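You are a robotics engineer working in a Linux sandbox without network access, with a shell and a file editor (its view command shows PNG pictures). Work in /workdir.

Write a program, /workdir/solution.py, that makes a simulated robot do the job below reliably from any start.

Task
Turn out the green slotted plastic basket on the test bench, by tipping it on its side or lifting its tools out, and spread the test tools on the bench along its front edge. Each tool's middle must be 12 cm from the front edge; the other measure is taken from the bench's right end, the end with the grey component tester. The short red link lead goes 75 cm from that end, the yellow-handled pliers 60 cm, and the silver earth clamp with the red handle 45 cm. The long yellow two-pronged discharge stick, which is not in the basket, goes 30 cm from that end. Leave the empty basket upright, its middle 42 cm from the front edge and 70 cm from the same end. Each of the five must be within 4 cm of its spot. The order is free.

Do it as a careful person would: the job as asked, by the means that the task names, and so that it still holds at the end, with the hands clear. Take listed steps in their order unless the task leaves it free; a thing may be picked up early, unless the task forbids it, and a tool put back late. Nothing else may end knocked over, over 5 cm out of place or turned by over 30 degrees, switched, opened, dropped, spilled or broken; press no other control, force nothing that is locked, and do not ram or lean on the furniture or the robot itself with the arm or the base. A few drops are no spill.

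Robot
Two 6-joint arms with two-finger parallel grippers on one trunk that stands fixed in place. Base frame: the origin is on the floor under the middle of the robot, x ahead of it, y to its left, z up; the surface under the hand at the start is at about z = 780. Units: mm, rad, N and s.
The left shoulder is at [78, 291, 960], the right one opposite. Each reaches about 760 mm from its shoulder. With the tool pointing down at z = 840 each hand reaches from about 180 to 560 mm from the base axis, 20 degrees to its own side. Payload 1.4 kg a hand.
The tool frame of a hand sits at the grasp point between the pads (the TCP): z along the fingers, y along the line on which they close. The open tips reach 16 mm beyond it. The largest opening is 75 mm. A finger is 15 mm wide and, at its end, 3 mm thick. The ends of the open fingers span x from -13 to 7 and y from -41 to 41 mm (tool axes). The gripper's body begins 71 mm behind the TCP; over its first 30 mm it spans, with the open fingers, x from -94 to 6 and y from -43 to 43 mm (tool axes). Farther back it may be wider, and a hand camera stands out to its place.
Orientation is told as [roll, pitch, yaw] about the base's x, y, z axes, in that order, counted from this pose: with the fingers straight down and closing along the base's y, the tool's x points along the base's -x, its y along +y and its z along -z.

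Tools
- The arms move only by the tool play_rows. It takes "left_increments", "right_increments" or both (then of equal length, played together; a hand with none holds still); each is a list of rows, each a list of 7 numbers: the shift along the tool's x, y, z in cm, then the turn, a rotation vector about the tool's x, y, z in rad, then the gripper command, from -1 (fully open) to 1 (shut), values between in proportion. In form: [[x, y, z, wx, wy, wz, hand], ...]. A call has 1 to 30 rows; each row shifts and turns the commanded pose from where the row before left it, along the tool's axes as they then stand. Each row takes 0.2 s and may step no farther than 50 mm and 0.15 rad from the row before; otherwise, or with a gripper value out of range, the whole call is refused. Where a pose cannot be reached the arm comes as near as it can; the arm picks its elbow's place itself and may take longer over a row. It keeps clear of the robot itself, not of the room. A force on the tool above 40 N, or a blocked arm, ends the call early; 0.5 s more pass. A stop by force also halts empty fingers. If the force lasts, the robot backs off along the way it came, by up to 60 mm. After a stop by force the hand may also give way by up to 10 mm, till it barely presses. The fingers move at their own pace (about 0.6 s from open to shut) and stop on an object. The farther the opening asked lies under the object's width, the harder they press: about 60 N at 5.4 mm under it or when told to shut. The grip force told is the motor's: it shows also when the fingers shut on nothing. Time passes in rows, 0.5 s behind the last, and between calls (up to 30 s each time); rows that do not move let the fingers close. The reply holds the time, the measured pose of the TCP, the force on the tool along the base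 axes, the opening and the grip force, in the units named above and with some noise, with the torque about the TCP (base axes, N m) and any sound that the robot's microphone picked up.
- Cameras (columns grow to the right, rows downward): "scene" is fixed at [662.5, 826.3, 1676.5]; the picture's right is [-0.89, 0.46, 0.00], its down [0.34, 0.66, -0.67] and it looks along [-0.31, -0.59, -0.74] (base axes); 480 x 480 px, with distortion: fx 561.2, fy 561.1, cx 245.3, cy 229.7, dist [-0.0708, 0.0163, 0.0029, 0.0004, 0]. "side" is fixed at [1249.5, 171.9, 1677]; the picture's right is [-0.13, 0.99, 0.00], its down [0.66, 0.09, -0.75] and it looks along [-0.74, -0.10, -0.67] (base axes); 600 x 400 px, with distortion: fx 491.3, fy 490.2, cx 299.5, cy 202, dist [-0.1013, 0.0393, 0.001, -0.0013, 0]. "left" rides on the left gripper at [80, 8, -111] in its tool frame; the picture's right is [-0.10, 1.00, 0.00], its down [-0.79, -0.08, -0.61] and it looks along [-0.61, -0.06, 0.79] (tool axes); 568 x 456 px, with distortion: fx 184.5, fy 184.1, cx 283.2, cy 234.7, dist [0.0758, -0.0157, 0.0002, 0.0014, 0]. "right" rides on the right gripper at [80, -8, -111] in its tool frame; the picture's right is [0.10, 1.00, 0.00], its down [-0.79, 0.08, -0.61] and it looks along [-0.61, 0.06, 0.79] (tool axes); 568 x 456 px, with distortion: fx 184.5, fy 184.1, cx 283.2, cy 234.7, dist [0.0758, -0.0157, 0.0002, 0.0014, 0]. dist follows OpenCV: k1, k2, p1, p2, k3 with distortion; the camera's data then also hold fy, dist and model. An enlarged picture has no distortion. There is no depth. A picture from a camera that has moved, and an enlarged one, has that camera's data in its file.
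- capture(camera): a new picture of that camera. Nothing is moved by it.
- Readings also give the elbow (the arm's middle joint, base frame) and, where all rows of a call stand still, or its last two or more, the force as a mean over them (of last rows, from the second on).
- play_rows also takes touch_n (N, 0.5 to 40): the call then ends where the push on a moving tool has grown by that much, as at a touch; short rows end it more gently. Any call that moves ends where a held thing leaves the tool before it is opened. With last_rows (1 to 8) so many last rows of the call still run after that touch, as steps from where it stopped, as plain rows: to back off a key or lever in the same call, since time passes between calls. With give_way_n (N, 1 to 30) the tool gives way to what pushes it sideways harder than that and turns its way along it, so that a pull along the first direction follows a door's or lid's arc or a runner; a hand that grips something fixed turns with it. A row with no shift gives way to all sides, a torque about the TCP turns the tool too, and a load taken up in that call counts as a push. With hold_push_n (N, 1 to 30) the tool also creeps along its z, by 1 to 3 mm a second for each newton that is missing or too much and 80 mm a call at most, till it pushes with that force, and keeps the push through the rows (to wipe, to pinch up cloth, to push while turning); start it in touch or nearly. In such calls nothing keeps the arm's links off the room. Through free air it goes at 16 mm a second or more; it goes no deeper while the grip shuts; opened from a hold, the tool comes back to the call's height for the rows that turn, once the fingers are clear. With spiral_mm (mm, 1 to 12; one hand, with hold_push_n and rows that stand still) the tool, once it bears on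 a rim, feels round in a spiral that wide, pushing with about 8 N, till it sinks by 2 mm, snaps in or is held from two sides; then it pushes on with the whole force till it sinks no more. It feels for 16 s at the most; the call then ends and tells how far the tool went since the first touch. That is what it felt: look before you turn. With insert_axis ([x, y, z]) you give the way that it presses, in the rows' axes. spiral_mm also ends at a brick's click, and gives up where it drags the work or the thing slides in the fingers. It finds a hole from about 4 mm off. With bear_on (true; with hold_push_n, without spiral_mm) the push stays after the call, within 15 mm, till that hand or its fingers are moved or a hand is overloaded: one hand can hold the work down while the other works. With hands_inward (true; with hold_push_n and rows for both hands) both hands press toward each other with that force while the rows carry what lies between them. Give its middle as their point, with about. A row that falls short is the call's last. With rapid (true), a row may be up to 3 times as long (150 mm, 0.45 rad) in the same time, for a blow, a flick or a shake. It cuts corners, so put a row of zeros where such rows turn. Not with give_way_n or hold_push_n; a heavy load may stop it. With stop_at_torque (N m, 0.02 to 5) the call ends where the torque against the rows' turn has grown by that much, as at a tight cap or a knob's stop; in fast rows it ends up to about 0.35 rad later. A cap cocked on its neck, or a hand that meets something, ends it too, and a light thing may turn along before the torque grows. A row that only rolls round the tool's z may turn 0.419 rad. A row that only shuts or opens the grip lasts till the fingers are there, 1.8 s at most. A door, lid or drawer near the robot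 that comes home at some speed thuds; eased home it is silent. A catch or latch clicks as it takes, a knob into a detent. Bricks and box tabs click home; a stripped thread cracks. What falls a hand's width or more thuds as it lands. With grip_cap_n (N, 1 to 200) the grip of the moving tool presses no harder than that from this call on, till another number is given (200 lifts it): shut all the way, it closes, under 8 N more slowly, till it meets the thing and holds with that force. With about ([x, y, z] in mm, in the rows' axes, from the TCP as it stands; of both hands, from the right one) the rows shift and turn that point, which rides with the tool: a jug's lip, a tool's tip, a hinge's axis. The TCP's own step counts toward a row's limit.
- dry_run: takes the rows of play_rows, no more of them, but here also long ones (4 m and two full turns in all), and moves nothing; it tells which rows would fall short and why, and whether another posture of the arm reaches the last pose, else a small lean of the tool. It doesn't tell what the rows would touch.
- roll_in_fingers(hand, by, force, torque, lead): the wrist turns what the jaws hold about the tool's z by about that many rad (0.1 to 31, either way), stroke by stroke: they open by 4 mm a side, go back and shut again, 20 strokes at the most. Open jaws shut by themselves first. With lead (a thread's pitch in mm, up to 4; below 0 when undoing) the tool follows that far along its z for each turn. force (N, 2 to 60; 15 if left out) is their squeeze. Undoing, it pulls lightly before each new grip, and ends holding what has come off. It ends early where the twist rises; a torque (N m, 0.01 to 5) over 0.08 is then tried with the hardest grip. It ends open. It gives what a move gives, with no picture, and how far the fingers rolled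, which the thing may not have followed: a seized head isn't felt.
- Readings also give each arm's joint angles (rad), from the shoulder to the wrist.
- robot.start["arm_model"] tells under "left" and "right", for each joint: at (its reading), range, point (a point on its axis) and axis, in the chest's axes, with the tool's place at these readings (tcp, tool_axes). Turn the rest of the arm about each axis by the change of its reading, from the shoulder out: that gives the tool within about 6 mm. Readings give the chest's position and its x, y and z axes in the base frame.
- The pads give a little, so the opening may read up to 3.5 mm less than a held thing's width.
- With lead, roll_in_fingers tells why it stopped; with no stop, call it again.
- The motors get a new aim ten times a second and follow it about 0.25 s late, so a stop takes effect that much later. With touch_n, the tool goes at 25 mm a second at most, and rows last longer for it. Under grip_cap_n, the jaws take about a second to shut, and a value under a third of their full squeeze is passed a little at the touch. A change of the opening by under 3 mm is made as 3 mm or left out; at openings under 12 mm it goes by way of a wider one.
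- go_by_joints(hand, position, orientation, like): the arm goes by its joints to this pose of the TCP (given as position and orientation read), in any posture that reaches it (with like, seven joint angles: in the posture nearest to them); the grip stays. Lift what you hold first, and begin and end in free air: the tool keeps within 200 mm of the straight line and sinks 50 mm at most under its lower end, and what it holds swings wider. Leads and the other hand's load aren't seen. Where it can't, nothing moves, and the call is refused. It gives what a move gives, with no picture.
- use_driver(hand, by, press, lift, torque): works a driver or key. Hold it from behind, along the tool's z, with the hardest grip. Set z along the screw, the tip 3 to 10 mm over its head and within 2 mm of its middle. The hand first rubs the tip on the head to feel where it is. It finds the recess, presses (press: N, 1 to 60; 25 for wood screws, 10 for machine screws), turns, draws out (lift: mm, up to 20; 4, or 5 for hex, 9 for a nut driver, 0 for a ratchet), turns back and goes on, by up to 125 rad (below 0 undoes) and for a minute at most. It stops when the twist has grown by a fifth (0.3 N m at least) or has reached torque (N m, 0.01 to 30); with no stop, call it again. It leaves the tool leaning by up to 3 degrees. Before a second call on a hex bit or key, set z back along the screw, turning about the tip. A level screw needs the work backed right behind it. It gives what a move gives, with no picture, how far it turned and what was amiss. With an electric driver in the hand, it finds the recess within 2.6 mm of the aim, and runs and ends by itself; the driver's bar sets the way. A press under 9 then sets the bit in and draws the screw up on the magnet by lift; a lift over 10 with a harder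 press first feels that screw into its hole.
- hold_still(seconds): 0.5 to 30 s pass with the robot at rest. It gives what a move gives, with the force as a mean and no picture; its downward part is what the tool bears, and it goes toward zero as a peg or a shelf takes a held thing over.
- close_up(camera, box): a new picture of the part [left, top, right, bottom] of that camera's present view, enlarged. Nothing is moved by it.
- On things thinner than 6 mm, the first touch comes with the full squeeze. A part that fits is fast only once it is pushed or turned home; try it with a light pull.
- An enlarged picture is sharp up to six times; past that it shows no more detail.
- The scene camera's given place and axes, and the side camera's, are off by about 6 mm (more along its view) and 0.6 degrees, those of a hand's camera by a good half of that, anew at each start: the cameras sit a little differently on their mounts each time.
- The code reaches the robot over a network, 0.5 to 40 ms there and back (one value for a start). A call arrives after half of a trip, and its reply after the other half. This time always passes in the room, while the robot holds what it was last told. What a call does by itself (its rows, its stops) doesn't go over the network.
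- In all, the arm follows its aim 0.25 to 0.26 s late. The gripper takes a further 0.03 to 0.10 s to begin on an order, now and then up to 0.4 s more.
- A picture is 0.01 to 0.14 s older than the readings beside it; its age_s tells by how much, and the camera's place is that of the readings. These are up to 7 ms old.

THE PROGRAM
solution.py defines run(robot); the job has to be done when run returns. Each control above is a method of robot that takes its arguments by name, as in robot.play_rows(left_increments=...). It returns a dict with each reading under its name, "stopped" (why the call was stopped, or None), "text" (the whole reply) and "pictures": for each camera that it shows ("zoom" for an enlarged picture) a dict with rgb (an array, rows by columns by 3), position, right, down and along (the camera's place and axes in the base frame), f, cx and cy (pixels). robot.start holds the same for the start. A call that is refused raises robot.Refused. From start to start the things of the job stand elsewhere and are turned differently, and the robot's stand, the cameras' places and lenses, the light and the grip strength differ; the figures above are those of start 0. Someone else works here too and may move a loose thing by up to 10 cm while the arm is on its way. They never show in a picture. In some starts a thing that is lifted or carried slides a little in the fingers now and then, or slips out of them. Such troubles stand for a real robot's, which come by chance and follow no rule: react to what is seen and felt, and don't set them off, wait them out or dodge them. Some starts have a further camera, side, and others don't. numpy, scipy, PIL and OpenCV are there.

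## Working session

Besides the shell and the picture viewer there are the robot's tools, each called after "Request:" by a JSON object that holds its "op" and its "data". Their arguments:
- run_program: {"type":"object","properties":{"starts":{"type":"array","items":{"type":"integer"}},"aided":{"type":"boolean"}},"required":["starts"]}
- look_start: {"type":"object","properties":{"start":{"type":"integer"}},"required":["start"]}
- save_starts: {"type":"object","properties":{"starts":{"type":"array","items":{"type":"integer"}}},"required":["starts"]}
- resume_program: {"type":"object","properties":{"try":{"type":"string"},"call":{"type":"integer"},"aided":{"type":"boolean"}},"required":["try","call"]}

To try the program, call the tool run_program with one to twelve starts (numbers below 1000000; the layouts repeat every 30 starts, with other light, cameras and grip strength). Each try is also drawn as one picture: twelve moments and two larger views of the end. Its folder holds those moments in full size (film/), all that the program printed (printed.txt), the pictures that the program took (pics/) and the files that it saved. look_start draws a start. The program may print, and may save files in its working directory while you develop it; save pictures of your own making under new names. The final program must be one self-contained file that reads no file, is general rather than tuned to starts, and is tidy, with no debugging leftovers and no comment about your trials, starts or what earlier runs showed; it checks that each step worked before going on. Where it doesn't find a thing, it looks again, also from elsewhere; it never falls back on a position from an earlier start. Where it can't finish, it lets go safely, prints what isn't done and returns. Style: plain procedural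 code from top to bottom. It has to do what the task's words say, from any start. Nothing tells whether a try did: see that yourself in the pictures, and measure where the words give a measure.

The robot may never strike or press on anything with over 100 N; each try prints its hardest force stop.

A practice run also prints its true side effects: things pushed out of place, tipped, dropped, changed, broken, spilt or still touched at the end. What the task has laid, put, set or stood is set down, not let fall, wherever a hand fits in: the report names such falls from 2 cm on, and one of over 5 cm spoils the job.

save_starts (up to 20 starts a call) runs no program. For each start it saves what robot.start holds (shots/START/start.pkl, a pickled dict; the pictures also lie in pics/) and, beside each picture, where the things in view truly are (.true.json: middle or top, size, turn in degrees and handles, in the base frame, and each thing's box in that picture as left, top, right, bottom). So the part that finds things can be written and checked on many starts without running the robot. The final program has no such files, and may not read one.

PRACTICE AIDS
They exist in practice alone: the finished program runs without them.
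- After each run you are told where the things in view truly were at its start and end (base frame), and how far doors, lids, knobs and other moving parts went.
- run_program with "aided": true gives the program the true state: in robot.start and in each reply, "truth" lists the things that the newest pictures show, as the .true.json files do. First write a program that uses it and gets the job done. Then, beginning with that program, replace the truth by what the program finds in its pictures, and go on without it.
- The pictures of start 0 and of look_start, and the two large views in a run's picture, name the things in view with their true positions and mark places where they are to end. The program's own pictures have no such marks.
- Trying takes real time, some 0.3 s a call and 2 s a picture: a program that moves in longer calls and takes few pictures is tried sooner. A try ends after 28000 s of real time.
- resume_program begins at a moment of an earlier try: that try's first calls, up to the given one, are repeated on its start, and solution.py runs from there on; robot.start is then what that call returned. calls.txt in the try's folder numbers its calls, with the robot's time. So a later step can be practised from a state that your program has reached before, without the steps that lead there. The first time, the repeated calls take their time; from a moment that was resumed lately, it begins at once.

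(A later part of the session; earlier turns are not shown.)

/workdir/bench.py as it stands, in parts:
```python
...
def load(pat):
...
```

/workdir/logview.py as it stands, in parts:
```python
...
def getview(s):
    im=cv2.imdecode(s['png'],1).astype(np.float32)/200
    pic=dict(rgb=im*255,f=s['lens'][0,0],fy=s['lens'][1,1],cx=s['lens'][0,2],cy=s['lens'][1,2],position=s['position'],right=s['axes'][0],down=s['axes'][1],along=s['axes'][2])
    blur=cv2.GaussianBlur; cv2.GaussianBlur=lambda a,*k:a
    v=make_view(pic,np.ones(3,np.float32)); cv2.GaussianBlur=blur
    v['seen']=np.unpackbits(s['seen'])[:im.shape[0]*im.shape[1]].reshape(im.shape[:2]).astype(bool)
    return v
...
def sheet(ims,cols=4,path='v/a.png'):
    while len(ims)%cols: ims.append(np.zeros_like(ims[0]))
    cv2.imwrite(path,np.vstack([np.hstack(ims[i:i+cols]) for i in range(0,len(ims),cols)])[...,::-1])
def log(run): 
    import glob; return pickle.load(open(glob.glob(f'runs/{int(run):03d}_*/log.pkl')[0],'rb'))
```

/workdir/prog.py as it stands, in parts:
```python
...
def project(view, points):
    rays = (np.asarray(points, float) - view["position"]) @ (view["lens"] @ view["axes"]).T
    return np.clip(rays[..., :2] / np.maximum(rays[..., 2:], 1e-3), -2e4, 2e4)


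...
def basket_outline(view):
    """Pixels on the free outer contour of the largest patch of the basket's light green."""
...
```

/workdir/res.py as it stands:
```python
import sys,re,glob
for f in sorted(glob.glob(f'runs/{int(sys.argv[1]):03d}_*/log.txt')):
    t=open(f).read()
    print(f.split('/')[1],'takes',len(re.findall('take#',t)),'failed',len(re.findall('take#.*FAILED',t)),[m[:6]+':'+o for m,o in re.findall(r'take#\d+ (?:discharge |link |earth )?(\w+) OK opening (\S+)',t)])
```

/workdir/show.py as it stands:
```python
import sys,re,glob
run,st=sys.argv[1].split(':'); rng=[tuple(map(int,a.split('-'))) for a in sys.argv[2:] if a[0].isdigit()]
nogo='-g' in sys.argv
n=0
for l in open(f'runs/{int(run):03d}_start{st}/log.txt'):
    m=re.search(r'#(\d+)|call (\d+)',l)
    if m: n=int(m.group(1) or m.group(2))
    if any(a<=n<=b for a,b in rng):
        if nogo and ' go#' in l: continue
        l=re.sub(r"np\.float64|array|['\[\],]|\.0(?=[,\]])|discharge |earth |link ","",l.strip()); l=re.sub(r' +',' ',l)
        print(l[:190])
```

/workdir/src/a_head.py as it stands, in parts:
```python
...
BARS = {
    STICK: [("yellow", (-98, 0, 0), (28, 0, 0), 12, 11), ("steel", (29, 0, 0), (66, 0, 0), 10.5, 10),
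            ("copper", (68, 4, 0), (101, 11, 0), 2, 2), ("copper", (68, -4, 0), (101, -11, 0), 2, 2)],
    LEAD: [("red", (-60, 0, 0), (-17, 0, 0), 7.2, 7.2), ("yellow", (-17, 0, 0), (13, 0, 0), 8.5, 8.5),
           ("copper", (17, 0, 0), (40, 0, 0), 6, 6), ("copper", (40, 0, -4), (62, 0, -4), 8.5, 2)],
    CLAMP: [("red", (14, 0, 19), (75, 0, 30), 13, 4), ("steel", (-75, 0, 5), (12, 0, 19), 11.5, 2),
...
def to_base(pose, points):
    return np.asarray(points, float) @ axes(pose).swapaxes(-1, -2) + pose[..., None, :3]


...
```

Request:
{"op": "run_program", "data": {"starts": [14,16,5,7,1,15], "aided": true}}

```text
start 14: the program ran to its end; ended at 259 s after 166 calls; force stops 0; side effects: none; picture: runs/008_start14/film.png
truly, at the start (base frame, mm): link lead middle [546.0, 151.0, 814.0], turned -2.0 degrees; test bench front strip top [330.0, 60.0, 780.0], turned -90.0 degrees; pliers middle [555.0, 149.0, 791.0], turned -90.0 degrees; earth clamp middle [503.0, 150.0, 794.0], turned -90.0 degrees; discharge stick middle [591.0, -184.0, 792.0], turned -91.0 degrees; mesh basket middle [543.0, 150.0, 810.0], turned -90.0 degrees; test bench top [620.0, 0.0, 780.0], turned -90.0 degrees; earth clamp jaw middle [503.0, 150.0, 809.0], turned to -0.0 degrees (shut 0.0, open 17.0); fuse middle [633.0, -70.0, 787.0], turned -80.0 degrees; fuse middle [628.0, -150.0, 787.0], turned -98.0 degrees
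truly, at the end (base frame, mm): link lead middle [309.0, 243.0, 788.0], turned -62.0 degrees; test bench front strip top [330.0, 60.0, 780.0], turned -90.0 degrees; pliers middle [313.0, 93.0, 788.0], turned 178.0 degrees; earth clamp middle [313.0, -70.0, 791.0], turned 179.0 degrees; discharge stick middle [318.0, -199.0, 792.0], turned 0.0 degrees; mesh basket middle [612.0, 192.0, 810.0], turned -91.0 degrees; test bench top [620.0, 0.0, 780.0], turned -90.0 degrees; terminal block middle [290.0, 650.0, 792.0], turned -65.0 degrees; test probe middle [305.0, 824.0, 787.0], turned -85.0 degrees; test probe middle [365.0, 824.0, 787.0], turned -85.0 degrees; scope probe middle [468.0, 744.0, 787.0], turned -82.0 degrees
truly, parts that move: earth clamp jaw turns from 0 (shut) to 17 (open) degrees: -0 at the start, -0 to -0 on the way, -0 at the end; component tester test button slides from 0 (shut) to 4 (open) mm: -0 at the start, -0 to -0 on the way, -0 at the end
Done: the discharge stick lies 8 mm from its spot.
Done: the link lead lies 14 mm from its spot.
Done: the earth clamp lies 16 mm from its spot.
Done: the pliers lies 6 mm from its spot.
Done: the basket lies 4 mm from its spot.

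start 16: the program ran to its end; ended at 548 s after 340 calls; force stops 0; side effects: none; picture: runs/008_start16/film.png
truly, at the start (base frame, mm): link lead middle [416.0, 101.0, 814.0], turned -2.0 degrees; test bench front strip top [280.0, 10.0, 780.0], turned -90.0 degrees; pliers middle [425.0, 99.0, 791.0], turned -90.0 degrees; earth clamp middle [373.0, 100.0, 794.0], turned -90.0 degrees; discharge stick middle [607.0, 9.0, 792.0], turned 24.0 degrees; mesh basket middle [413.0, 100.0, 810.0], turned -90.0 degrees; test bench top [570.0, -50.0, 780.0], turned -90.0 degrees; earth clamp jaw middle [373.0, 100.0, 809.0], turned to -0.0 degrees (shut 0.0, open 17.0); fuse middle [503.0, -120.0, 787.0], turned -80.0 degrees; fuse middle [498.0, -200.0, 787.0], turned -98.0 degrees; transistor module middle [583.0, -140.0, 794.0], turned -90.0 degrees; relay middle [513.0, -300.0, 791.0], turned -90.0 degrees; bridge rectifier middle [573.0, -240.0, 790.0], turned -80.0 degrees
truly, at the end (base frame, mm): link lead middle [277.0, 201.0, 788.0], turned -138.0 degrees; test bench front strip top [280.0, 10.0, 780.0], turned -90.0 degrees; pliers middle [597.0, 153.0, 791.0], turned -78.0 degrees; earth clamp middle [278.0, -90.0, 791.0], turned -2.0 degrees; discharge stick middle [274.0, -256.0, 792.0], turned 73.0 degrees; mesh basket middle [586.0, 150.0, 810.0], turned -77.0 degrees; test bench top [570.0, -50.0, 780.0], turned -90.0 degrees; terminal block middle [240.0, 600.0, 792.0], turned -65.0 degrees; test probe middle [255.0, 774.0, 787.0], turned -85.0 degrees; test probe middle [315.0, 774.0, 787.0], turned -85.0 degrees; scope probe middle [418.0, 694.0, 787.0], turned -82.0 degrees
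truly, parts that move: earth clamp jaw turns from 0 (shut) to 17 (open) degrees: -0 at the start, -0 to -0 on the way, -0 at the end
SEARCH basket True
  take#90 pliers FAILED opening 48.0 at (434 55 806 | 91 -12 -6) wanted (434 57 794 | 451 -12 -6)
  take#111 pliers FAILED opening 48.0 at (434 56 810 | 91 -12 -6) wanted (432 55 794 | 451 -12 -6)
  take#132 pliers FAILED opening 48.0 at (435 54 807 | 91 -12 -6) wanted (434 57 794 | 451 -12 -5)
   !! call 155 stopped in row 8 (left hand): the held thing left the tool; the commanded pose is now the measured one ['stopped in row 8 (left hand): the held thing left 
  deliver#156 earth clamp FAILED
  take#210 pliers FAILED opening 48.0 at (431 50 806 | 92 -11 -5) wanted (434 54 793 | 452 -12 -6)
  take#232 pliers FAILED opening 48.0 at (434 52 809 | 92 -12 -6) wanted (434 54 793 | 452 -12 -6)
  take#257 pliers FAILED opening 30.0 at (429 46 807 | 92 -12 -6) wanted (434 55 794 | 451 -12 -6)
  take#279 pliers FAILED opening 59.6 at (432 55 812 | 91 -11 -6) wanted (433 56 793 | 451 -12 -6)
  take#301 pliers FAILED opening 59.6 at (429 48 808 | 91 -11 -6) wanted (433 55 793 | 451 -12 -6)
Done: the discharge stick lies 15 mm from its spot.
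Done: the link lead lies 11 mm from its spot.
Done: the earth clamp lies 11 mm from its spot.
Not done: the pliers is still in the basket.
Done: the basket lies 14 mm from its spot.

start 5: the program ran to its end; ended at 427 s after 234 calls; force stops 0; side effects: pliers tipped; picture: runs/008_start5/film.png
truly, at the start (base frame, mm): link lead middle [453.0, 129.0, 814.0], turned -2.0 degrees; test bench front strip top [280.0, 60.0, 780.0], turned -90.0 degrees; pliers middle [462.0, 127.0, 791.0], turned -90.0 degrees; earth clamp middle [410.0, 128.0, 794.0], turned -90.0 degrees; discharge stick middle [417.0, -213.0, 792.0], turned -93.0 degrees; mesh basket middle [450.0, 128.0, 810.0], turned -90.0 degrees; test bench top [570.0, 0.0, 780.0], turned -90.0 degrees; earth clamp jaw middle [410.0, 128.0, 809.0], turned to -0.0 degrees (shut 0.0, open 17.0); fuse middle [540.0, -92.0, 787.0], turned -80.0 degrees; fuse middle [535.0, -172.0, 787.0], turned -98.0 degrees; relay middle [550.0, -272.0, 791.0], turned -90.0 degrees; transistor module middle [620.0, -112.0, 794.0], turned -90.0 degrees; bridge rectifier middle [610.0, -212.0, 790.0], turned -80.0 degrees
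truly, at the end (base frame, mm): link lead middle [268.0, 243.0, 788.0], turned -124.0 degrees; test bench front strip top [280.0, 60.0, 780.0], turned -90.0 degrees; pliers middle [273.0, 87.0, 788.0], turned 179.0 degrees; earth clamp middle [264.0, -48.0, 791.0], turned -1.0 degrees; discharge stick middle [273.0, -205.0, 792.0], turned 41.0 degrees; mesh basket middle [573.0, 204.0, 810.0], turned -76.0 degrees; test bench top [570.0, 0.0, 780.0], turned -90.0 degrees; terminal block middle [240.0, 650.0, 792.0], turned -65.0 degrees; test probe middle [255.0, 824.0, 787.0], turned -85.0 degrees; test probe middle [315.0, 824.0, 787.0], turned -85.0 degrees; scope probe middle [418.0, 744.0, 787.0], turned -82.0 degrees
truly, parts that move: earth clamp jaw turns from 0 (shut) to 17 (open) degrees: -0 at the start, -0 to -0 on the way, -0 at the end; component tester test button slides from 0 (shut) to 4 (open) mm: -0 at the start, -0 to -0 on the way, -0 at the end
  take#77 pliers FAILED opening 40.0 at (465 56 868 | 96 -29 -9) wanted (468 82 811 | 456 -28 -8)
  take#89 pliers FAILED opening 40.0 at (465 56 867 | 96 -29 -9) wanted (468 82 811 | 455 -28 -8)
  take#101 pliers FAILED opening 40.0 at (464 54 864 | 96 -29 -8) wanted (467 82 811 | 456 -28 -8)
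SEARCH pliers True
Done: the discharge stick lies 11 mm from its spot.
Done: the link lead lies 6 mm from its spot.
Done: the earth clamp lies 4 mm from its spot.
Done: the pliers lies 7 mm from its spot.
Done: the basket lies 6 mm from its spot.

start 7: the program ran to its end; ended at 268 s after 171 calls; force stops 0; side effects: none; picture: runs/008_start7/film.png
truly, at the start (base frame, mm): link lead middle [503.0, 222.0, 814.0], turned -2.0 degrees; test bench front strip top [330.0, 10.0, 780.0], turned -90.0 degrees; pliers middle [512.0, 220.0, 791.0], turned -90.0 degrees; earth clamp middle [460.0, 221.0, 794.0], turned -90.0 degrees; discharge stick middle [440.0, -83.0, 792.0], turned -146.0 degrees; mesh basket middle [500.0, 221.0, 810.0], turned -90.0 degrees; test bench top [620.0, -50.0, 780.0], turned -90.0 degrees; terminal block middle [290.0, 600.0, 792.0], turned -65.0 degrees; test probe middle [305.0, 774.0, 787.0], turned -85.0 degrees; fuse middle [585.0, -79.0, 787.0], turned -98.0 degrees; scope probe middle [468.0, 694.0, 787.0], turned -82.0 degrees; test probe middle [365.0, 774.0, 787.0], turned -85.0 degrees; fuse middle [590.0, 1.0, 787.0], turned -80.0 degrees; relay middle [600.0, -179.0, 791.0], turned -90.0 degrees; earth clamp jaw middle [460.0, 221.0, 809.0], turned to -0.0 degrees (shut 0.0, open 17.0)
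truly, at the end (base frame, mm): link lead middle [322.0, 198.0, 788.0], turned 1.0 degrees; test bench front strip top [330.0, 10.0, 780.0], turned -90.0 degrees; pliers middle [323.0, 57.0, 788.0], turned 179.0 degrees; earth clamp middle [330.0, -101.0, 791.0], turned -179.0 degrees; discharge stick middle [319.0, -258.0, 792.0], turned -178.0 degrees; mesh basket middle [625.0, 149.0, 810.0], turned -90.0 degrees; test bench top [620.0, -50.0, 780.0], turned -90.0 degrees; terminal block middle [290.0, 600.0, 792.0], turned -65.0 degrees; test probe middle [305.0, 774.0, 787.0], turned -85.0 degrees; test probe middle [365.0, 774.0, 787.0], turned -85.0 degrees; scope probe middle [468.0, 694.0, 787.0], turned -82.0 degrees
truly, parts that move: earth clamp jaw turns from 0 (shut) to 17 (open) degrees: -0 at the start, -0 to 0.1 on the way, -0 at the end
  take#17 discharge stick FAILED opening 61.0 at (455 -66 848 | 31 -0 -0) wanted (453 -66 795 | 391 0 0)
Done: the discharge stick lies 5 mm from its spot.
Done: the link lead lies 7 mm from its spot.
Done: the earth clamp lies 6 mm from its spot.
Done: the pliers lies 5 mm from its spot.
Done: the basket lies 6 mm from its spot.

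start 1: the program ran to its end; ended at 287 s after 177 calls; force stops 0; side effects: none; picture: runs/008_start1/film.png
truly, at the start (base frame, mm): link lead middle [553.0, 266.0, 814.0], turned -2.0 degrees; test bench front strip top [380.0, 60.0, 780.0], turned -90.0 degrees; pliers middle [562.0, 264.0, 791.0], turned -90.0 degrees; earth clamp middle [510.0, 265.0, 794.0], turned -90.0 degrees; discharge stick middle [509.0, 39.0, 792.0], turned 175.0 degrees; mesh basket middle [550.0, 265.0, 810.0], turned -90.0 degrees; test bench top [670.0, 0.0, 780.0], turned -90.0 degrees; terminal block middle [340.0, 650.0, 792.0], turned -65.0 degrees; test probe middle [355.0, 824.0, 787.0], turned -85.0 degrees; fuse middle [635.0, -35.0, 787.0], turned -98.0 degrees; earth clamp jaw middle [510.0, 265.0, 809.0], turned to -0.0 degrees (shut 0.0, open 17.0); fuse middle [640.0, 45.0, 787.0], turned -80.0 degrees; relay middle [650.0, -135.0, 791.0], turned -90.0 degrees; test probe middle [415.0, 824.0, 787.0], turned -85.0 degrees; scope probe middle [518.0, 744.0, 787.0], turned -82.0 degrees
truly, at the end (base frame, mm): link lead middle [373.0, 264.0, 788.0], turned 1.0 degrees; test bench front strip top [380.0, 60.0, 780.0], turned -90.0 degrees; pliers middle [378.0, 127.0, 788.0], turned -180.0 degrees; earth clamp middle [384.0, -32.0, 791.0], turned 180.0 degrees; discharge stick middle [374.0, -187.0, 792.0], turned 179.0 degrees; mesh basket middle [680.0, 212.0, 810.0], turned -59.0 degrees; test bench top [670.0, 0.0, 780.0], turned -90.0 degrees; terminal block middle [340.0, 650.0, 792.0], turned -65.0 degrees; test probe middle [355.0, 824.0, 787.0], turned -85.0 degrees; test probe middle [415.0, 824.0, 787.0], turned -85.0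 degrees
truly, parts that move: earth clamp jaw turns from 0 (shut) to 17 (open) degrees: -0 at the start, -0 to -0 on the way, -0 at the end
   !! call 80 stopped in row 7 (left hand): the held thing left the tool; the commanded pose is now the measured one ['stopped in row 7 (left hand): the held thing left t
  deliver#81 pliers FAILED
Done: the discharge stick lies 8 mm from its spot.
Done: the link lead lies 4 mm from its spot.
Done: the earth clamp lies 15 mm from its spot.
Done: the pliers lies 8 mm from its spot.
Done: the basket lies 6 mm from its spot.

start 15: the program ran to its end; ended at 250 s after 160 calls; force stops 0; side effects: none; picture: runs/008_start15/film.png
truly, at the start (base frame, mm): link lead middle [555.0, 151.0, 814.0], turned -2.0 degrees; test bench front strip top [330.0, 60.0, 780.0], turned -90.0 degrees; pliers middle [564.0, 149.0, 791.0], turned -90.0 degrees; earth clamp middle [512.0, 150.0, 794.0], turned -90.0 degrees; discharge stick middle [503.0, -48.0, 792.0], turned 162.0 degrees; mesh basket middle [552.0, 150.0, 810.0], turned -90.0 degrees; test bench top [620.0, 0.0, 780.0], turned -90.0 degrees; earth clamp jaw middle [512.0, 150.0, 809.0], turned to -0.0 degrees (shut 0.0, open 17.0); fuse middle [642.0, -70.0, 787.0], turned -80.0 degrees; fuse middle [637.0, -150.0, 787.0], turned -98.0 degrees
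truly, at the end (base frame, mm): link lead middle [312.0, 246.0, 788.0], turned 44.0 degrees; test bench front strip top [330.0, 60.0, 780.0], turned -90.0 degrees; pliers middle [317.0, 106.0, 788.0], turned 178.0 degrees; earth clamp middle [316.0, -54.0, 791.0], turned 179.0 degrees; discharge stick middle [310.0, -197.0, 792.0], turned -180.0 degrees; mesh basket middle [617.0, 203.0, 810.0], turned -90.0 degrees; test bench top [620.0, 0.0, 780.0], turned -90.0 degrees; terminal block middle [290.0, 650.0, 792.0], turned -65.0 degrees; test probe middle [304.0, 824.0, 787.0], turned -85.0 degrees; test probe middle [364.0, 824.0, 787.0], turned -85.0 degrees; scope probe middle [468.0, 745.0, 787.0], turned -82.0 degrees
truly, parts that move: earth clamp jaw turns from 0 (shut) to 17 (open) degrees: -0 at the start, -0 to -0 on the way, -0 at the end
Done: the discharge stick lies 5 mm from its spot.
Done: the link lead lies 9 mm from its spot.
Done: the earth clamp lies 3 mm from its spot.
Done: the pliers lies 1 mm from its spot.
Done: the basket lies 1 mm from its spot.
```

```bash
cd /workdir; python3 res.py 8; python3 show.py 8:16 1-14 -g;  python3 show.py 8:16 76-90 | cut -c1-140; python3 show.py 8:16 244-257 | cut -c1-140; echo; python3 show.py 8:5 52-77 102-140 -g | grep -v "basket full\|stick full\|stick zoom\|lead full\|lead zoom" | cut -c1-170
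```

```text
008_start1 takes 6 failed 0 ['stick:23.2', 'lead:15.6', 'pliers:23.6', 'pliers:23.6', 'clamp:23.6', 'basket:2.3']
008_start14 takes 5 failed 0 ['stick:23.5', 'lead:15.4', 'pliers:24.1', 'clamp:23.0', 'basket:2.2']
008_start15 takes 5 failed 0 ['stick:23.4', 'lead:15.4', 'pliers:23.8', 'clamp:23.5', 'basket:2.4']
008_start16 takes 13 failed 8 ['stick:23.3', 'lead:15.4', 'clamp:23.5', 'clamp:23.5', 'basket:2.3']
008_start5 takes 9 failed 3 ['stick:23.3', 'lead:15.5', 'clamp:23.3', 'pliers:24.4', 'basket:2.2', 'pliers:47.4']
008_start7 takes 6 failed 1 ['stick:23.2', 'lead:15.2', 'pliers:23.8', 'clamp:23.8', 'basket:2.5']
find#3 basket full ((415 89 780 | -89 0 0) (0. 0. 0.)) true (413 100 810 -90 0)
find#4 basket full ((413 104 780 | 90 0 0) (0. 0. 0.)) true (413 100 810 -90 0)
find#6 basket near None true (413 100 810 -90 0)
find#6 clamp near ((372 90 794 | 272 0 0) 0.84) true (373 100 794 -90 0)
find#6 pliers near ((433 92 791 | 273 0 0) 0.73) true (425 99 791 -90 1)
find#6 lead near ((413 94 814 | -1 11 0) 0.66) true (416 101 814 -2 15)
find#6 stick near ((610 7 794 | 26 0 0) 0.86) true (607 9 792 24 0)
find#8 basket near None true (413 100 810 -90 0)
find#10 basket near ((415 94 780 | -88 0 0) ( 0.01 0.03 -2.07)) true (413 100 810 -90 0)
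SEARCH basket True
find#12 basket full ((415 89 780 | -89 0 0) (0. 0. 0.)) true (413 100 810 -90 0)
find#13 basket full ((413 104 780 | 90 0 0) (0. 0. 0.)) true (413 100 810 -90 0)
aligned scene side {scene: (0.42 4.68 0. ) side: ( 1.68 -9.62 0. ) left: ( 1.1 -1.71 0.97) right: (-1.9 0.6 -1.43)}
spots {stick: ( 276.23 -250. ) lead: (272.86 200. ) clamp: ( 275.11 -100. ) pliers: (273.98 50. ) basket: (573.23 150. )}
find#76 lead full ((279 196 788 | 222 0 0) 0.71) true (277 201 788 -138 0)
find#77 lead zoom ((279 198 788 | 222 0 0) 0.9) true (277 201 788 -138 0)
survey #77 t=126 basket stick lead clutter 925 {stick: 15 lead: 7 clamp: 9999 pliers: 9999 basket: 168}
plan pliers (right grasp (436 39 799 | 451 -9 -6) open (48.0) cost 6.7 total 9.5 thing (274 50 788 | 255 0 0) release (260 -3 796 | 435 -9 0
go#79 right (413 92 914 | 93 -15 -13) lag -2.2 -2.1 -6.4 F 2.5 2.9 0 open 75.0
find#80 basket near ((415 113 780 | -88 0 0) (-0.06 0. 4.96)) true (413 100 810 -90 0)
find#80 clamp near ((374 111 794 | 273 0 0) 0.84) true (373 100 794 -90 0)
find#80 pliers near ((435 114 791 | 272 0 0) 0.88) true (425 99 791 -90 1)
plan pliers (right grasp (436 59 799 | 452 -9 -6) open (48.0) cost 6.0 total 8.8 thing (274 50 788 | 255 0 0) release (260 -3 796 | 435 -9 0
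go#81 right (427 42 856 | 92 -11 -6) lag -2.1 -1.5 -7.8 F 9.5 9.4 0.6 open 48.0
go#82 right (432 50 855 | 92 -13 -7) lag -1.3 1.1 2.7 F -3.3 -3.3 0.5 open 48.0
find#83 pliers near ((434 112 791 | 271 0 0) 0.81) true (425 99 791 -90 1)
go#84 right (432 50 838 | 91 -12 -6) lag 0.7 2. 8. F -0.3 0.1 1 open 30.0
go#85 right (431 50 820 | 91 -12 -6) lag 1. 1.2 5.9 F 2.4 2 0.6 open 30.0
go#86 right (430 50 817 | 91 -12 -5) lag -0.5 -0.5 2.6 F -4.7 -5.7 -0.2 open 48.0
go#87 right (433 53 808 | 91 -12 -6) lag -0.4 -1.4 2.6 F 2.7 2.4 -0.4 open 48.0
go#88 right (435 56 805 | 91 -12 -6) lag 0.6 -2.1 10. F 1 2.4 4 open 48.0
go#89 right (434 56 805 | 91 -12 -6) lag 0.5 -2. 14.4 F -2.7 -4.6 5.2 open 48.0
go#90 right (434 55 806 | 91 -12 -6) lag 0.5 -2.3 2.1 F -3.2 -5.2 0.2 open 48.0
lower#90 to 780 touched True (434 55 806 | 91 -12 -6)
take#90 pliers FAILED opening 48.0 at (434 55 806 | 91 -12 -6) wanted (434 57 794 | 451 -12 -6)
go#244 right (417 92 926 | 92 -14 -12) lag 3. 1.7 6.1 F 4.2 3.7 1 open 75.0
find#245 basket near ((415 109 780 | -87 0 0) (-0.06 0. 5.3 )) true (412 96 810 -89 0)
find#245 pliers near ((435 110 791 | 272 0 0) 0.9) true (425 96 791 -89 1)
plan pliers (right grasp (437 55 799 | 452 -9 -6) open (48.0) cost 4.9 total 7.7 thing (274 50 788 | 255 0 0) release (260 -3 796 | 435 -9 0
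go#246 right (432 45 865 | 92 -11 -6) lag 1.9 4.8 1.6 F 7.4 7.1 1 open 48.0
go#247 right (433 46 847 | 92 -12 -6) lag 3.1 5.8 4.6 F 5.4 5.6 -0.2 open 48.0
find#248 pliers near ((434 110 791 | 271 0 0) 0.81) true (425 96 791 -89 1)
go#249 right (432 46 834 | 92 -12 -6) lag 4.5 4.9 6. F 3.5 2.8 0 open 30.0
go#250 right (433 50 832 | 92 -13 -7) lag 6.3 6.2 16. F 2.2 1.7 2.6 open 30.0
go#251 right (432 50 826 | 92 -13 -7) lag 5.3 5.8 15.1 F 0.9 -0.3 2.2 open 30.0
go#252 right (433 50 820 | 92 -13 -7) lag 6.1 5.8 13.9 F -1.1 -0.5 1.7 open 30.0
go#253 right (433 50 815 | 92 -13 -7) lag 6. 5.8 14.3 F 1.4 0.7 1.4 open 30.0
go#254 right (432 49 810 | 92 -13 -7) lag 5. 5.6 14.7 F -4.7 -3.7 1.1 open 30.0
go#255 right (433 50 806 | 92 -13 -7) lag 6.2 6.3 15. F -0.1 -0.4 1 open 30.0
go#256 right (433 50 804 | 92 -13 -7) lag 6.6 6.2 18.5 F 1.6 1.3 3.6 open 30.0
go#257 right (429 46 807 | 92 -12 -6) lag 2.4 1.8 3.4 F -2.4 -2.2 -1.5 open 30.0
lower#257 to 780 touched True (429 46 807 | 92 -12 -6)
take#257 pliers FAILED opening 30.0 at (429 46 807 | 92 -12 -6) wanted (434 55 794 | 451 -12 -6)

lower#53 to 816 touched False (453 127 815 | -4 -1 5)
take#54 lead OK opening 15.5 at (453 127 815 | -4 -1 5) wanted (453 127 816 | -3 -0 4)
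way z 899 899 898 897 896 896 895 894 893 893 892 891 890 890 889 888 887 887 886 885 884 884 873 832 831 831 830 829 828 828 827 826 825 825 824 0.5s
lower#65 to 769 touched True (270 252 797 | -120 -12 1)
deliver#66 lead OK
survey #71 t=118 basket stick lead clutter 577 {stick: 11 lead: 6 clamp: 9999 pliers: 9999 basket: 140}
plan pliers (right grasp (468 70 799 | 450 -17 -6) open (48.0) cost 7.5 total 7.5 thing (268 100 788 | 180 0 0) release (212 100 796 | 360 -17 0)) 0.6s
find#74 basket near ((443 139 780 | -86 0 0) ( -0.05 0.03 -12.82)) true (450 128 810 -90 0)
find#74 clamp near ((403 134 794 | 275 0 0) 0.89) true (410 128 794 -90 0)
find#74 pliers near ((464 140 791 | 275 0 0) 0.91) true (462 127 791 -90 1)
plan pliers (right grasp (468 82 798 | 455 -26 -6) open (40.0) cost 8.2 total 12.0 thing (268 100 788 | 180 0 0) release (211 100 795 | 360 -26 0)) 0.5s
find#77 pliers near ((456 216 791 | 93 0 0) 0.31) true (462 127 791 -90 1)
find#77 pliers near ((459 140 820 | 85 23 0) 0.12) true (462 127 791 -90 1)
take#77 pliers FAILED opening 40.0 at (465 56 868 | 96 -29 -9) wanted (468 82 811 | 456 -28 -8)
survey #107 t=218 basket stick lead clutter 576 {stick: 11 lead: 6 clamp: 9999 pliers: 9999 basket: 141}
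plan clamp (left grasp (410 99 818 | 269 0 -11) open (43.0) cost 11.0 total 11.0 thing (267 -50 791 | 0 0 0) release (295 -50 815 | 0 0 0)) 0.5s
find#109 basket near ((454 130 780 | -90 0 0) (-0.08 0.02 -1.2 )) true (450 128 810 -90 0)
find#109 clamp near ((413 128 794 | 271 0 0) 0.85) true (410 128 794 -90 0)
find#109 pliers near ((474 128 791 | 270 0 0) 0.89) true (462 127 791 -90 1)
plan clamp (left grasp (415 100 818 | 271 0 -11) open (43.0) cost 10.2 total 10.2 thing (267 -50 791 | 0 0 0) release (295 -50 815 | 0 0 0)) 0.4s
find#112 clamp near ((411 127 794 | 270 0 0) 0.84) true (410 128 794 -90 0)
lower#119 to 819 touched False (415 98 819 | -90 4 -10)
take#120 clamp OK opening 23.3 at (414 98 818 | -90 5 -10) wanted (413 99 819 | 270 5 -10)
way z 897 897 897 897 897 897 897 897 896 896 896 896 896 896 896 856 846 845 845 845 845 845 845 845 845 845 845 0.5s
lower#133 to 790 touched True (293 -50 812 | -0 -1 0)
deliver#134 clamp OK
find#139 clamp full ((261 -47 791 | 0 0 0) 0.79) true (260 -46 791 1 0)
find#140 clamp zoom ((262 -46 791 | 0 0 0) 0.88) true (260 -46 791 1 0)
survey #140 t=267 basket stick lead clamp clutter 596 {stick: 11 lead: 6 clamp: 7 pliers: 9999 basket: 141}
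plan pliers (right grasp (467 70 799 | 449 -17 -6) open (48.0) cost 6.4 total 6.4 thing (268 100 788 | 180 0 0) release (212 100 796 | 360 -17 0)) 0.5s
```

```bash
cd /workdir && python3 show.py 8:5 141-185 | grep -v "basket full\|stick full\|stick zoom\|lead full\|lead zoom\|clamp full\|clamp zoom" | cut -c1-150; python3 show.py 8:1 66-90 | grep -v "basket full\|stick full\|stick zoom\|lead full\|lead zoom\|clamp full\|clamp zoom" | cut -c1-150 | tail -22; cat > t16.py <<'EOF'
from logview import *
ims=[]
for a in sys.argv[1:]:
    run,st,n=a.split(':')
    L=pickle.load(open(f'runs/{int(run):03d}_start{st}/log.pkl','rb'))
    es=[e for e in L if e[0] in('tool','basket') and e[1]==int(n)]
    v=getview(es[-1][8] if es[-1][0]=='tool' else es[-1][5])
    im=(np.clip(v['image'],0,1)**0.8*255*(0.6+0.4*v['seen'][...,None])).astype(np.uint8)
    for e in es:
        if e[0]=='tool' and e[6] and e[6][1]>0.38:
            for _,a_,b_,w,h in BARS[e[2]]:
                p=project(v,to_base(e[6][0],[np.add(q,(0,w*np.cos(t),h*np.sin(t))) for q in (a_,b_) for t in np.arange(12)*np.pi/6]))
                cv2.polylines(im,[cv2.convexHull(np.rint(p*8).astype(np.int32))],True,(0,200,255),1,cv2.LINE_AA,3)
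        if e[0]=='basket':
            for p in basket_outline(getview(e[5])).astype(int): im[p[1],p[0]]=(255,0,255)
    ims.append(cv2.resize(im,(568,456)))
sheet(ims,3)
EOF
python3 t16.py 8:16:6 8:16:80 8:16:83 8:5:74 8:5:77 8:16:248
```

```text
go#142 right (445 124 924 | 93 -23 -19) lag -3.9 -3. 3.9 F -8.1 -11.8 -3.6 open 75.1
find#143 basket near ((442 139 780 | -86 0 0) ( -0.05 0.04 -12.45)) true (450 128 810 -90 0)
find#143 pliers near ((462 140 791 | 275 0 0) 0.92) true (462 127 791 -90 1)
plan pliers (right grasp (465 84 798 | 455 -17 -11) open (60.0) cost 6.8 total 7.6 thing (268 100 788 | 180 0 0) release (212 100 796 | 360 -17 0)) 0.
go#144 right (446 57 871 | 95 -19 -13) lag -4.1 -1.8 -5.7 F -1.1 -0.1 -0.8 open 59.9
go#145 right (456 66 869 | 96 -20 -15) lag -3. -1.4 4.5 F -1.5 0 1.2 open 59.9
find#146 pliers near ((462 138 791 | 275 0 0) 0.78) true (462 127 791 -90 1)
go#147 right (457 68 845 | 96 -20 -14) lag -2.3 -1. 2.4 F -7 -4.9 0.7 open 42.2
go#148 right (458 70 839 | 95 -20 -14) lag -2.7 -2.6 4.3 F -6.4 -5.3 -0.4 open 42.2
go#149 right (460 73 838 | 95 -20 -14) lag -1.2 -1.8 6.2 F -3.5 -2.8 0.9 open 59.9
go#150 right (461 75 820 | 95 -19 -13) lag -2. -3.7 2.5 F -6.5 -6.2 -0.5 open 59.9
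go#151 right (466 83 818 | 95 -20 -14) lag 0.1 -1.7 5.4 F 2.9 3.1 1.5 open 59.9
go#152 right (465 82 814 | 95 -20 -14) lag -0.8 -1.9 7.3 F -0.3 -2.1 1.6 open 59.9
go#153 right (465 82 814 | 95 -20 -14) lag -0.7 -1.8 11.8 F 1.3 0 4.4 open 59.9
go#154 right (464 82 816 | 95 -20 -14) lag -1.4 -2.6 2.6 F -4.8 -5.9 0.3 open 59.9
lower#154 to 797 touched True (464 82 816 | 95 -20 -14)
go#155 right (464 82 816 | 95 -19 -14) lag -1.1 -2.4 2.6 F -3.4 -4 -0.4 open 24.4
take#155 pliers OK opening 24.4 at (464 82 816 | 95 -19 -14) wanted (464 82 811 | 455 -20 -14)
way z 888 888 888 888 888 887 887 887 887 887 887 887 887 887 887 886 886 886 886 886 886 886 886 886 886 885 885 875 875 0.4s
go#156 right (453 74 881 | 95 -19 -13) lag -5.7 -8.2 -20.2 F -0.6 -0.7 -4.3 open 24.1
go#157 right (216 104 888 | -1 -20 3) lag 4.1 3.6 0. F 2.4 8.5 3 open 24.1
go#158 right (212 104 824 | -1 -18 1) lag 3.8 7.5 10.4 F -1.8 0.9 4 open 23.3
go#159 right (212 104 821 | -1 -18 2) lag 3.5 7.5 12.5 F -0.6 -0.8 3.9 open 23.3
go#160 right (211 104 819 | -1 -18 1) lag 3.4 7.7 15.7 F -1.6 -2 6.1 open 23.3
go#161 right (205 96 820 | 0 -17 -0) lag -2.7 -0.1 1.3 F -0.4 -2.7 0.3 open 23.3
lower#161 to 771 touched True (205 96 820 | 0 -17 -0)
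go#162 right (205 96 818 | 0 -17 -0) lag -2.7 0.1 0.2 F -0.9 -3.3 0.5 open 44.4
deliver#162 pliers OK
go#163 right (203 93 910 | 1 -16 -2) lag -0.5 -3.9 -9.6 F -0.7 -5.7 -4 open 44.4
go#165 right (129 -563 988 | -75 0 -0) lag -1.1 -3.4 -2.1 F 1.2 -3.3 1 open 75.1
find#168 pliers full ((304 77 788 | 351 0 0) 0.28) true (272 87 831 178 33)
find#168 pliers full ((305 75 788 | 349 0 0) 0.27) true (272 87 831 178 33)
find#169 pliers full ((273 90 788 | 85 0 0) 0.12) true (272 87 831 178 33)
find#169 pliers full ((273 90 788 | 85 0 0) 0.13) true (272 87 831 178 33)
survey #170 t=318 basket stick lead clamp clutter 591 {stick: 11 lead: 6 clamp: 7 pliers: 8 basket: 232}
go#171 left (262 96 938 | -45 -1 -0) lag 0.8 -0.9 3.2 F -1 0.7 0.4 open 75.1
find#172 pliers near ((297 78 788 | 169 0 0) 0.35) true (272 87 831 178 33)
find#172 pliers near ((281 93 841 | 179 40 0) 0.71) true (272 87 831 178 33)
SEARCH pliers True
go#173 left (131 559 989 | 74 0 0) lag 1.1 -1.3 -0.7 F 0.8 -0.4 -1.4 open 75.1
plan basket (left grasp (354 183 828 | 367 -9 0) open np.int64(42) cost 2.2 total 2.4 thing (569 200 780 | 105 0 0) release (543 294 828 | 375 -9 0)) 
go#174 left (364 84 925 | 7 -0 -0) lag -3.1 -2.4 5. F -3.5 2.3 -1.1 open 75.1
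find#175 basket near ((369 87 780 | -83 0 0) (-0.07 0.03 3.66)) true (368 87 810 -83 0)
plan basket (left grasp (356 184 828 | 367 -9 0) open np.int64(42) cost 1.9 total 2.1 thing (569 200 780 | 105 0 0) release (543 294 828 | 375 -9 0)) 
go#176 left (346 176 900 | 7 -11 3) lag 1.8 -2.6 4.6 F -0.1 -0.1 2.4 open 42.2
go#177 left (346 180 874 | 6 -10 4) lag 1. -2.8 3.4 F -2.2 0.5 3.2 open 42.2
go#178 left (350 182 863 | 6 -10 4) lag 1.3 -1.5 2.7 F 0.2 -1 0.8 open 42.2
go#179 left (351 182 853 | 6 -10 4) lag 0.7 -1.9 2.7 F 0.9 -1.3 2.5 open 42.2
go#180 left (353 182 850 | 6 -11 4) lag 1.9 -2.1 2.2 F 2.7 -3.1 1.9 open 42.2
go#181 left (353 184 840 | 6 -11 4) lag 1.5 -1.6 3.9 F -3 -0.4 2.7 open 42.2
go#182 left (356 184 828 | 6 -11 4) lag 1.8 -1.4 4. F 0 -0.3 1.4 open 42.2
go#183 left (356 184 824 | 6 -11 4) lag 1.5 -1.6 4.1 F -2.5 1.5 1.4 open 42.2
lower#183 to 824 touched False (356 184 824 | 6 -11 4)
go#184 left (356 185 824 | 6 -11 4) lag 2. -0.9 3.7 F 0.2 -0.7 2.5 open 2.2
take#184 basket OK opening 2.2 at (356 185 824 | 6 -11 4) wanted (356 184 824 | 366 -11 4)
way z 957 957 957 957 957 927 857 857 857 857 857 857 857 0.2s
go#185 left (354 188 947 | 6 -10 6) lag -2.8 4.1 -7.5 F -0.7 0.6 -3.5 open 2.2
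go#76 left (568 208 802 | 89 -0 -7) lag 2.4 -0.6 8.1 F 1.7 -1.1 1.9 open 47.9
go#77 left (568 208 802 | 89 -0 -7) lag 2.5 -0.7 12.7 F 3 -0.2 4.6 open 47.9
go#78 left (568 209 803 | 89 -0 -7) lag 2.2 -0.4 1.6 F -5.2 1 0.9 open 47.9
lower#78 to 785 touched True (568 209 803 | 89 -0 -7)
go#79 left (567 208 803 | 89 -0 -7) lag 1.4 -0.7 1.8 F -6.1 1.5 0 open 23.6
take#79 pliers OK opening 23.6 at (567 208 803 | 89 -0 -7) wanted (569 209 799 | 449 -0 -7)
way z 888 888 888 888 888 888 888 888 888 887 887 887 887 887 887 887 887 887 886 886 886 886 886 886 876 876 846 0.4s
!! call 80 stopped in row 7 (left hand): the held thing left the tool; the commanded pose is now the measured one stopped in row 7 (left hand): the he
go#80 left (561 209 866 | 89 -0 -6) lag 0. 0. 0. F -0.1 0.2 0.3 open 0.0
go#81 left (561 209 867 | 89 -0 -6) lag -0.1 -0.2 0.1 F -0.9 -0.4 -1.2 open 43.7
deliver#81 pliers FAILED
go#82 left (563 209 926 | 89 -0 -7) lag 1.3 -0.3 6.2 F -9.8 1.2 -2.1 open 43.7
go#83 left (132 562 989 | 74 0 -0) lag 2.5 1.7 -0.6 F -0.4 2.7 1.2 open 74.5
survey #86 t=143 basket stick lead clutter 597 {stick: 8 lead: 4 clamp: 9999 pliers: 9999 basket: 136}
plan pliers (left grasp (564 211 796 | 450 9 0) open (40.0) cost 6.0 total 6.0 thing (378 113 788 | 180 0 0) release (325 113 796 | 360 9 0)) 0.7s
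go#87 left (552 263 927 | 90 0 -5) lag 0.3 -0.9 6.8 F -5.4 0 0.1 open 74.5
find#88 basket near ((550 263 780 | 90 0 0) (-0.01 0.03 0.11)) true (550 265 810 -90 0)
find#88 clamp near ((510 263 794 | 270 0 0) 0.88) true (510 265 794 -90 0)
find#88 pliers near ((558 261 791 | 268 0 0) 0.89) true (551 262 791 -92 1)
plan pliers (left grasp (556 208 799 | 448 9 0) open (40.0) cost 7.7 total 7.7 thing (378 113 788 | 180 0 0) release (325 113 796 | 360 9 0)) 0.7s
go#89 left (555 220 876 | 87 8 -2) lag 0.3 1.2 5.9 F -2.2 -0.3 1.2 open 39.5
go#90 left (557 217 854 | 87 8 -2) lag 1.7 2.6 9.3 F 0.7 0.4 2 open 39.5
```

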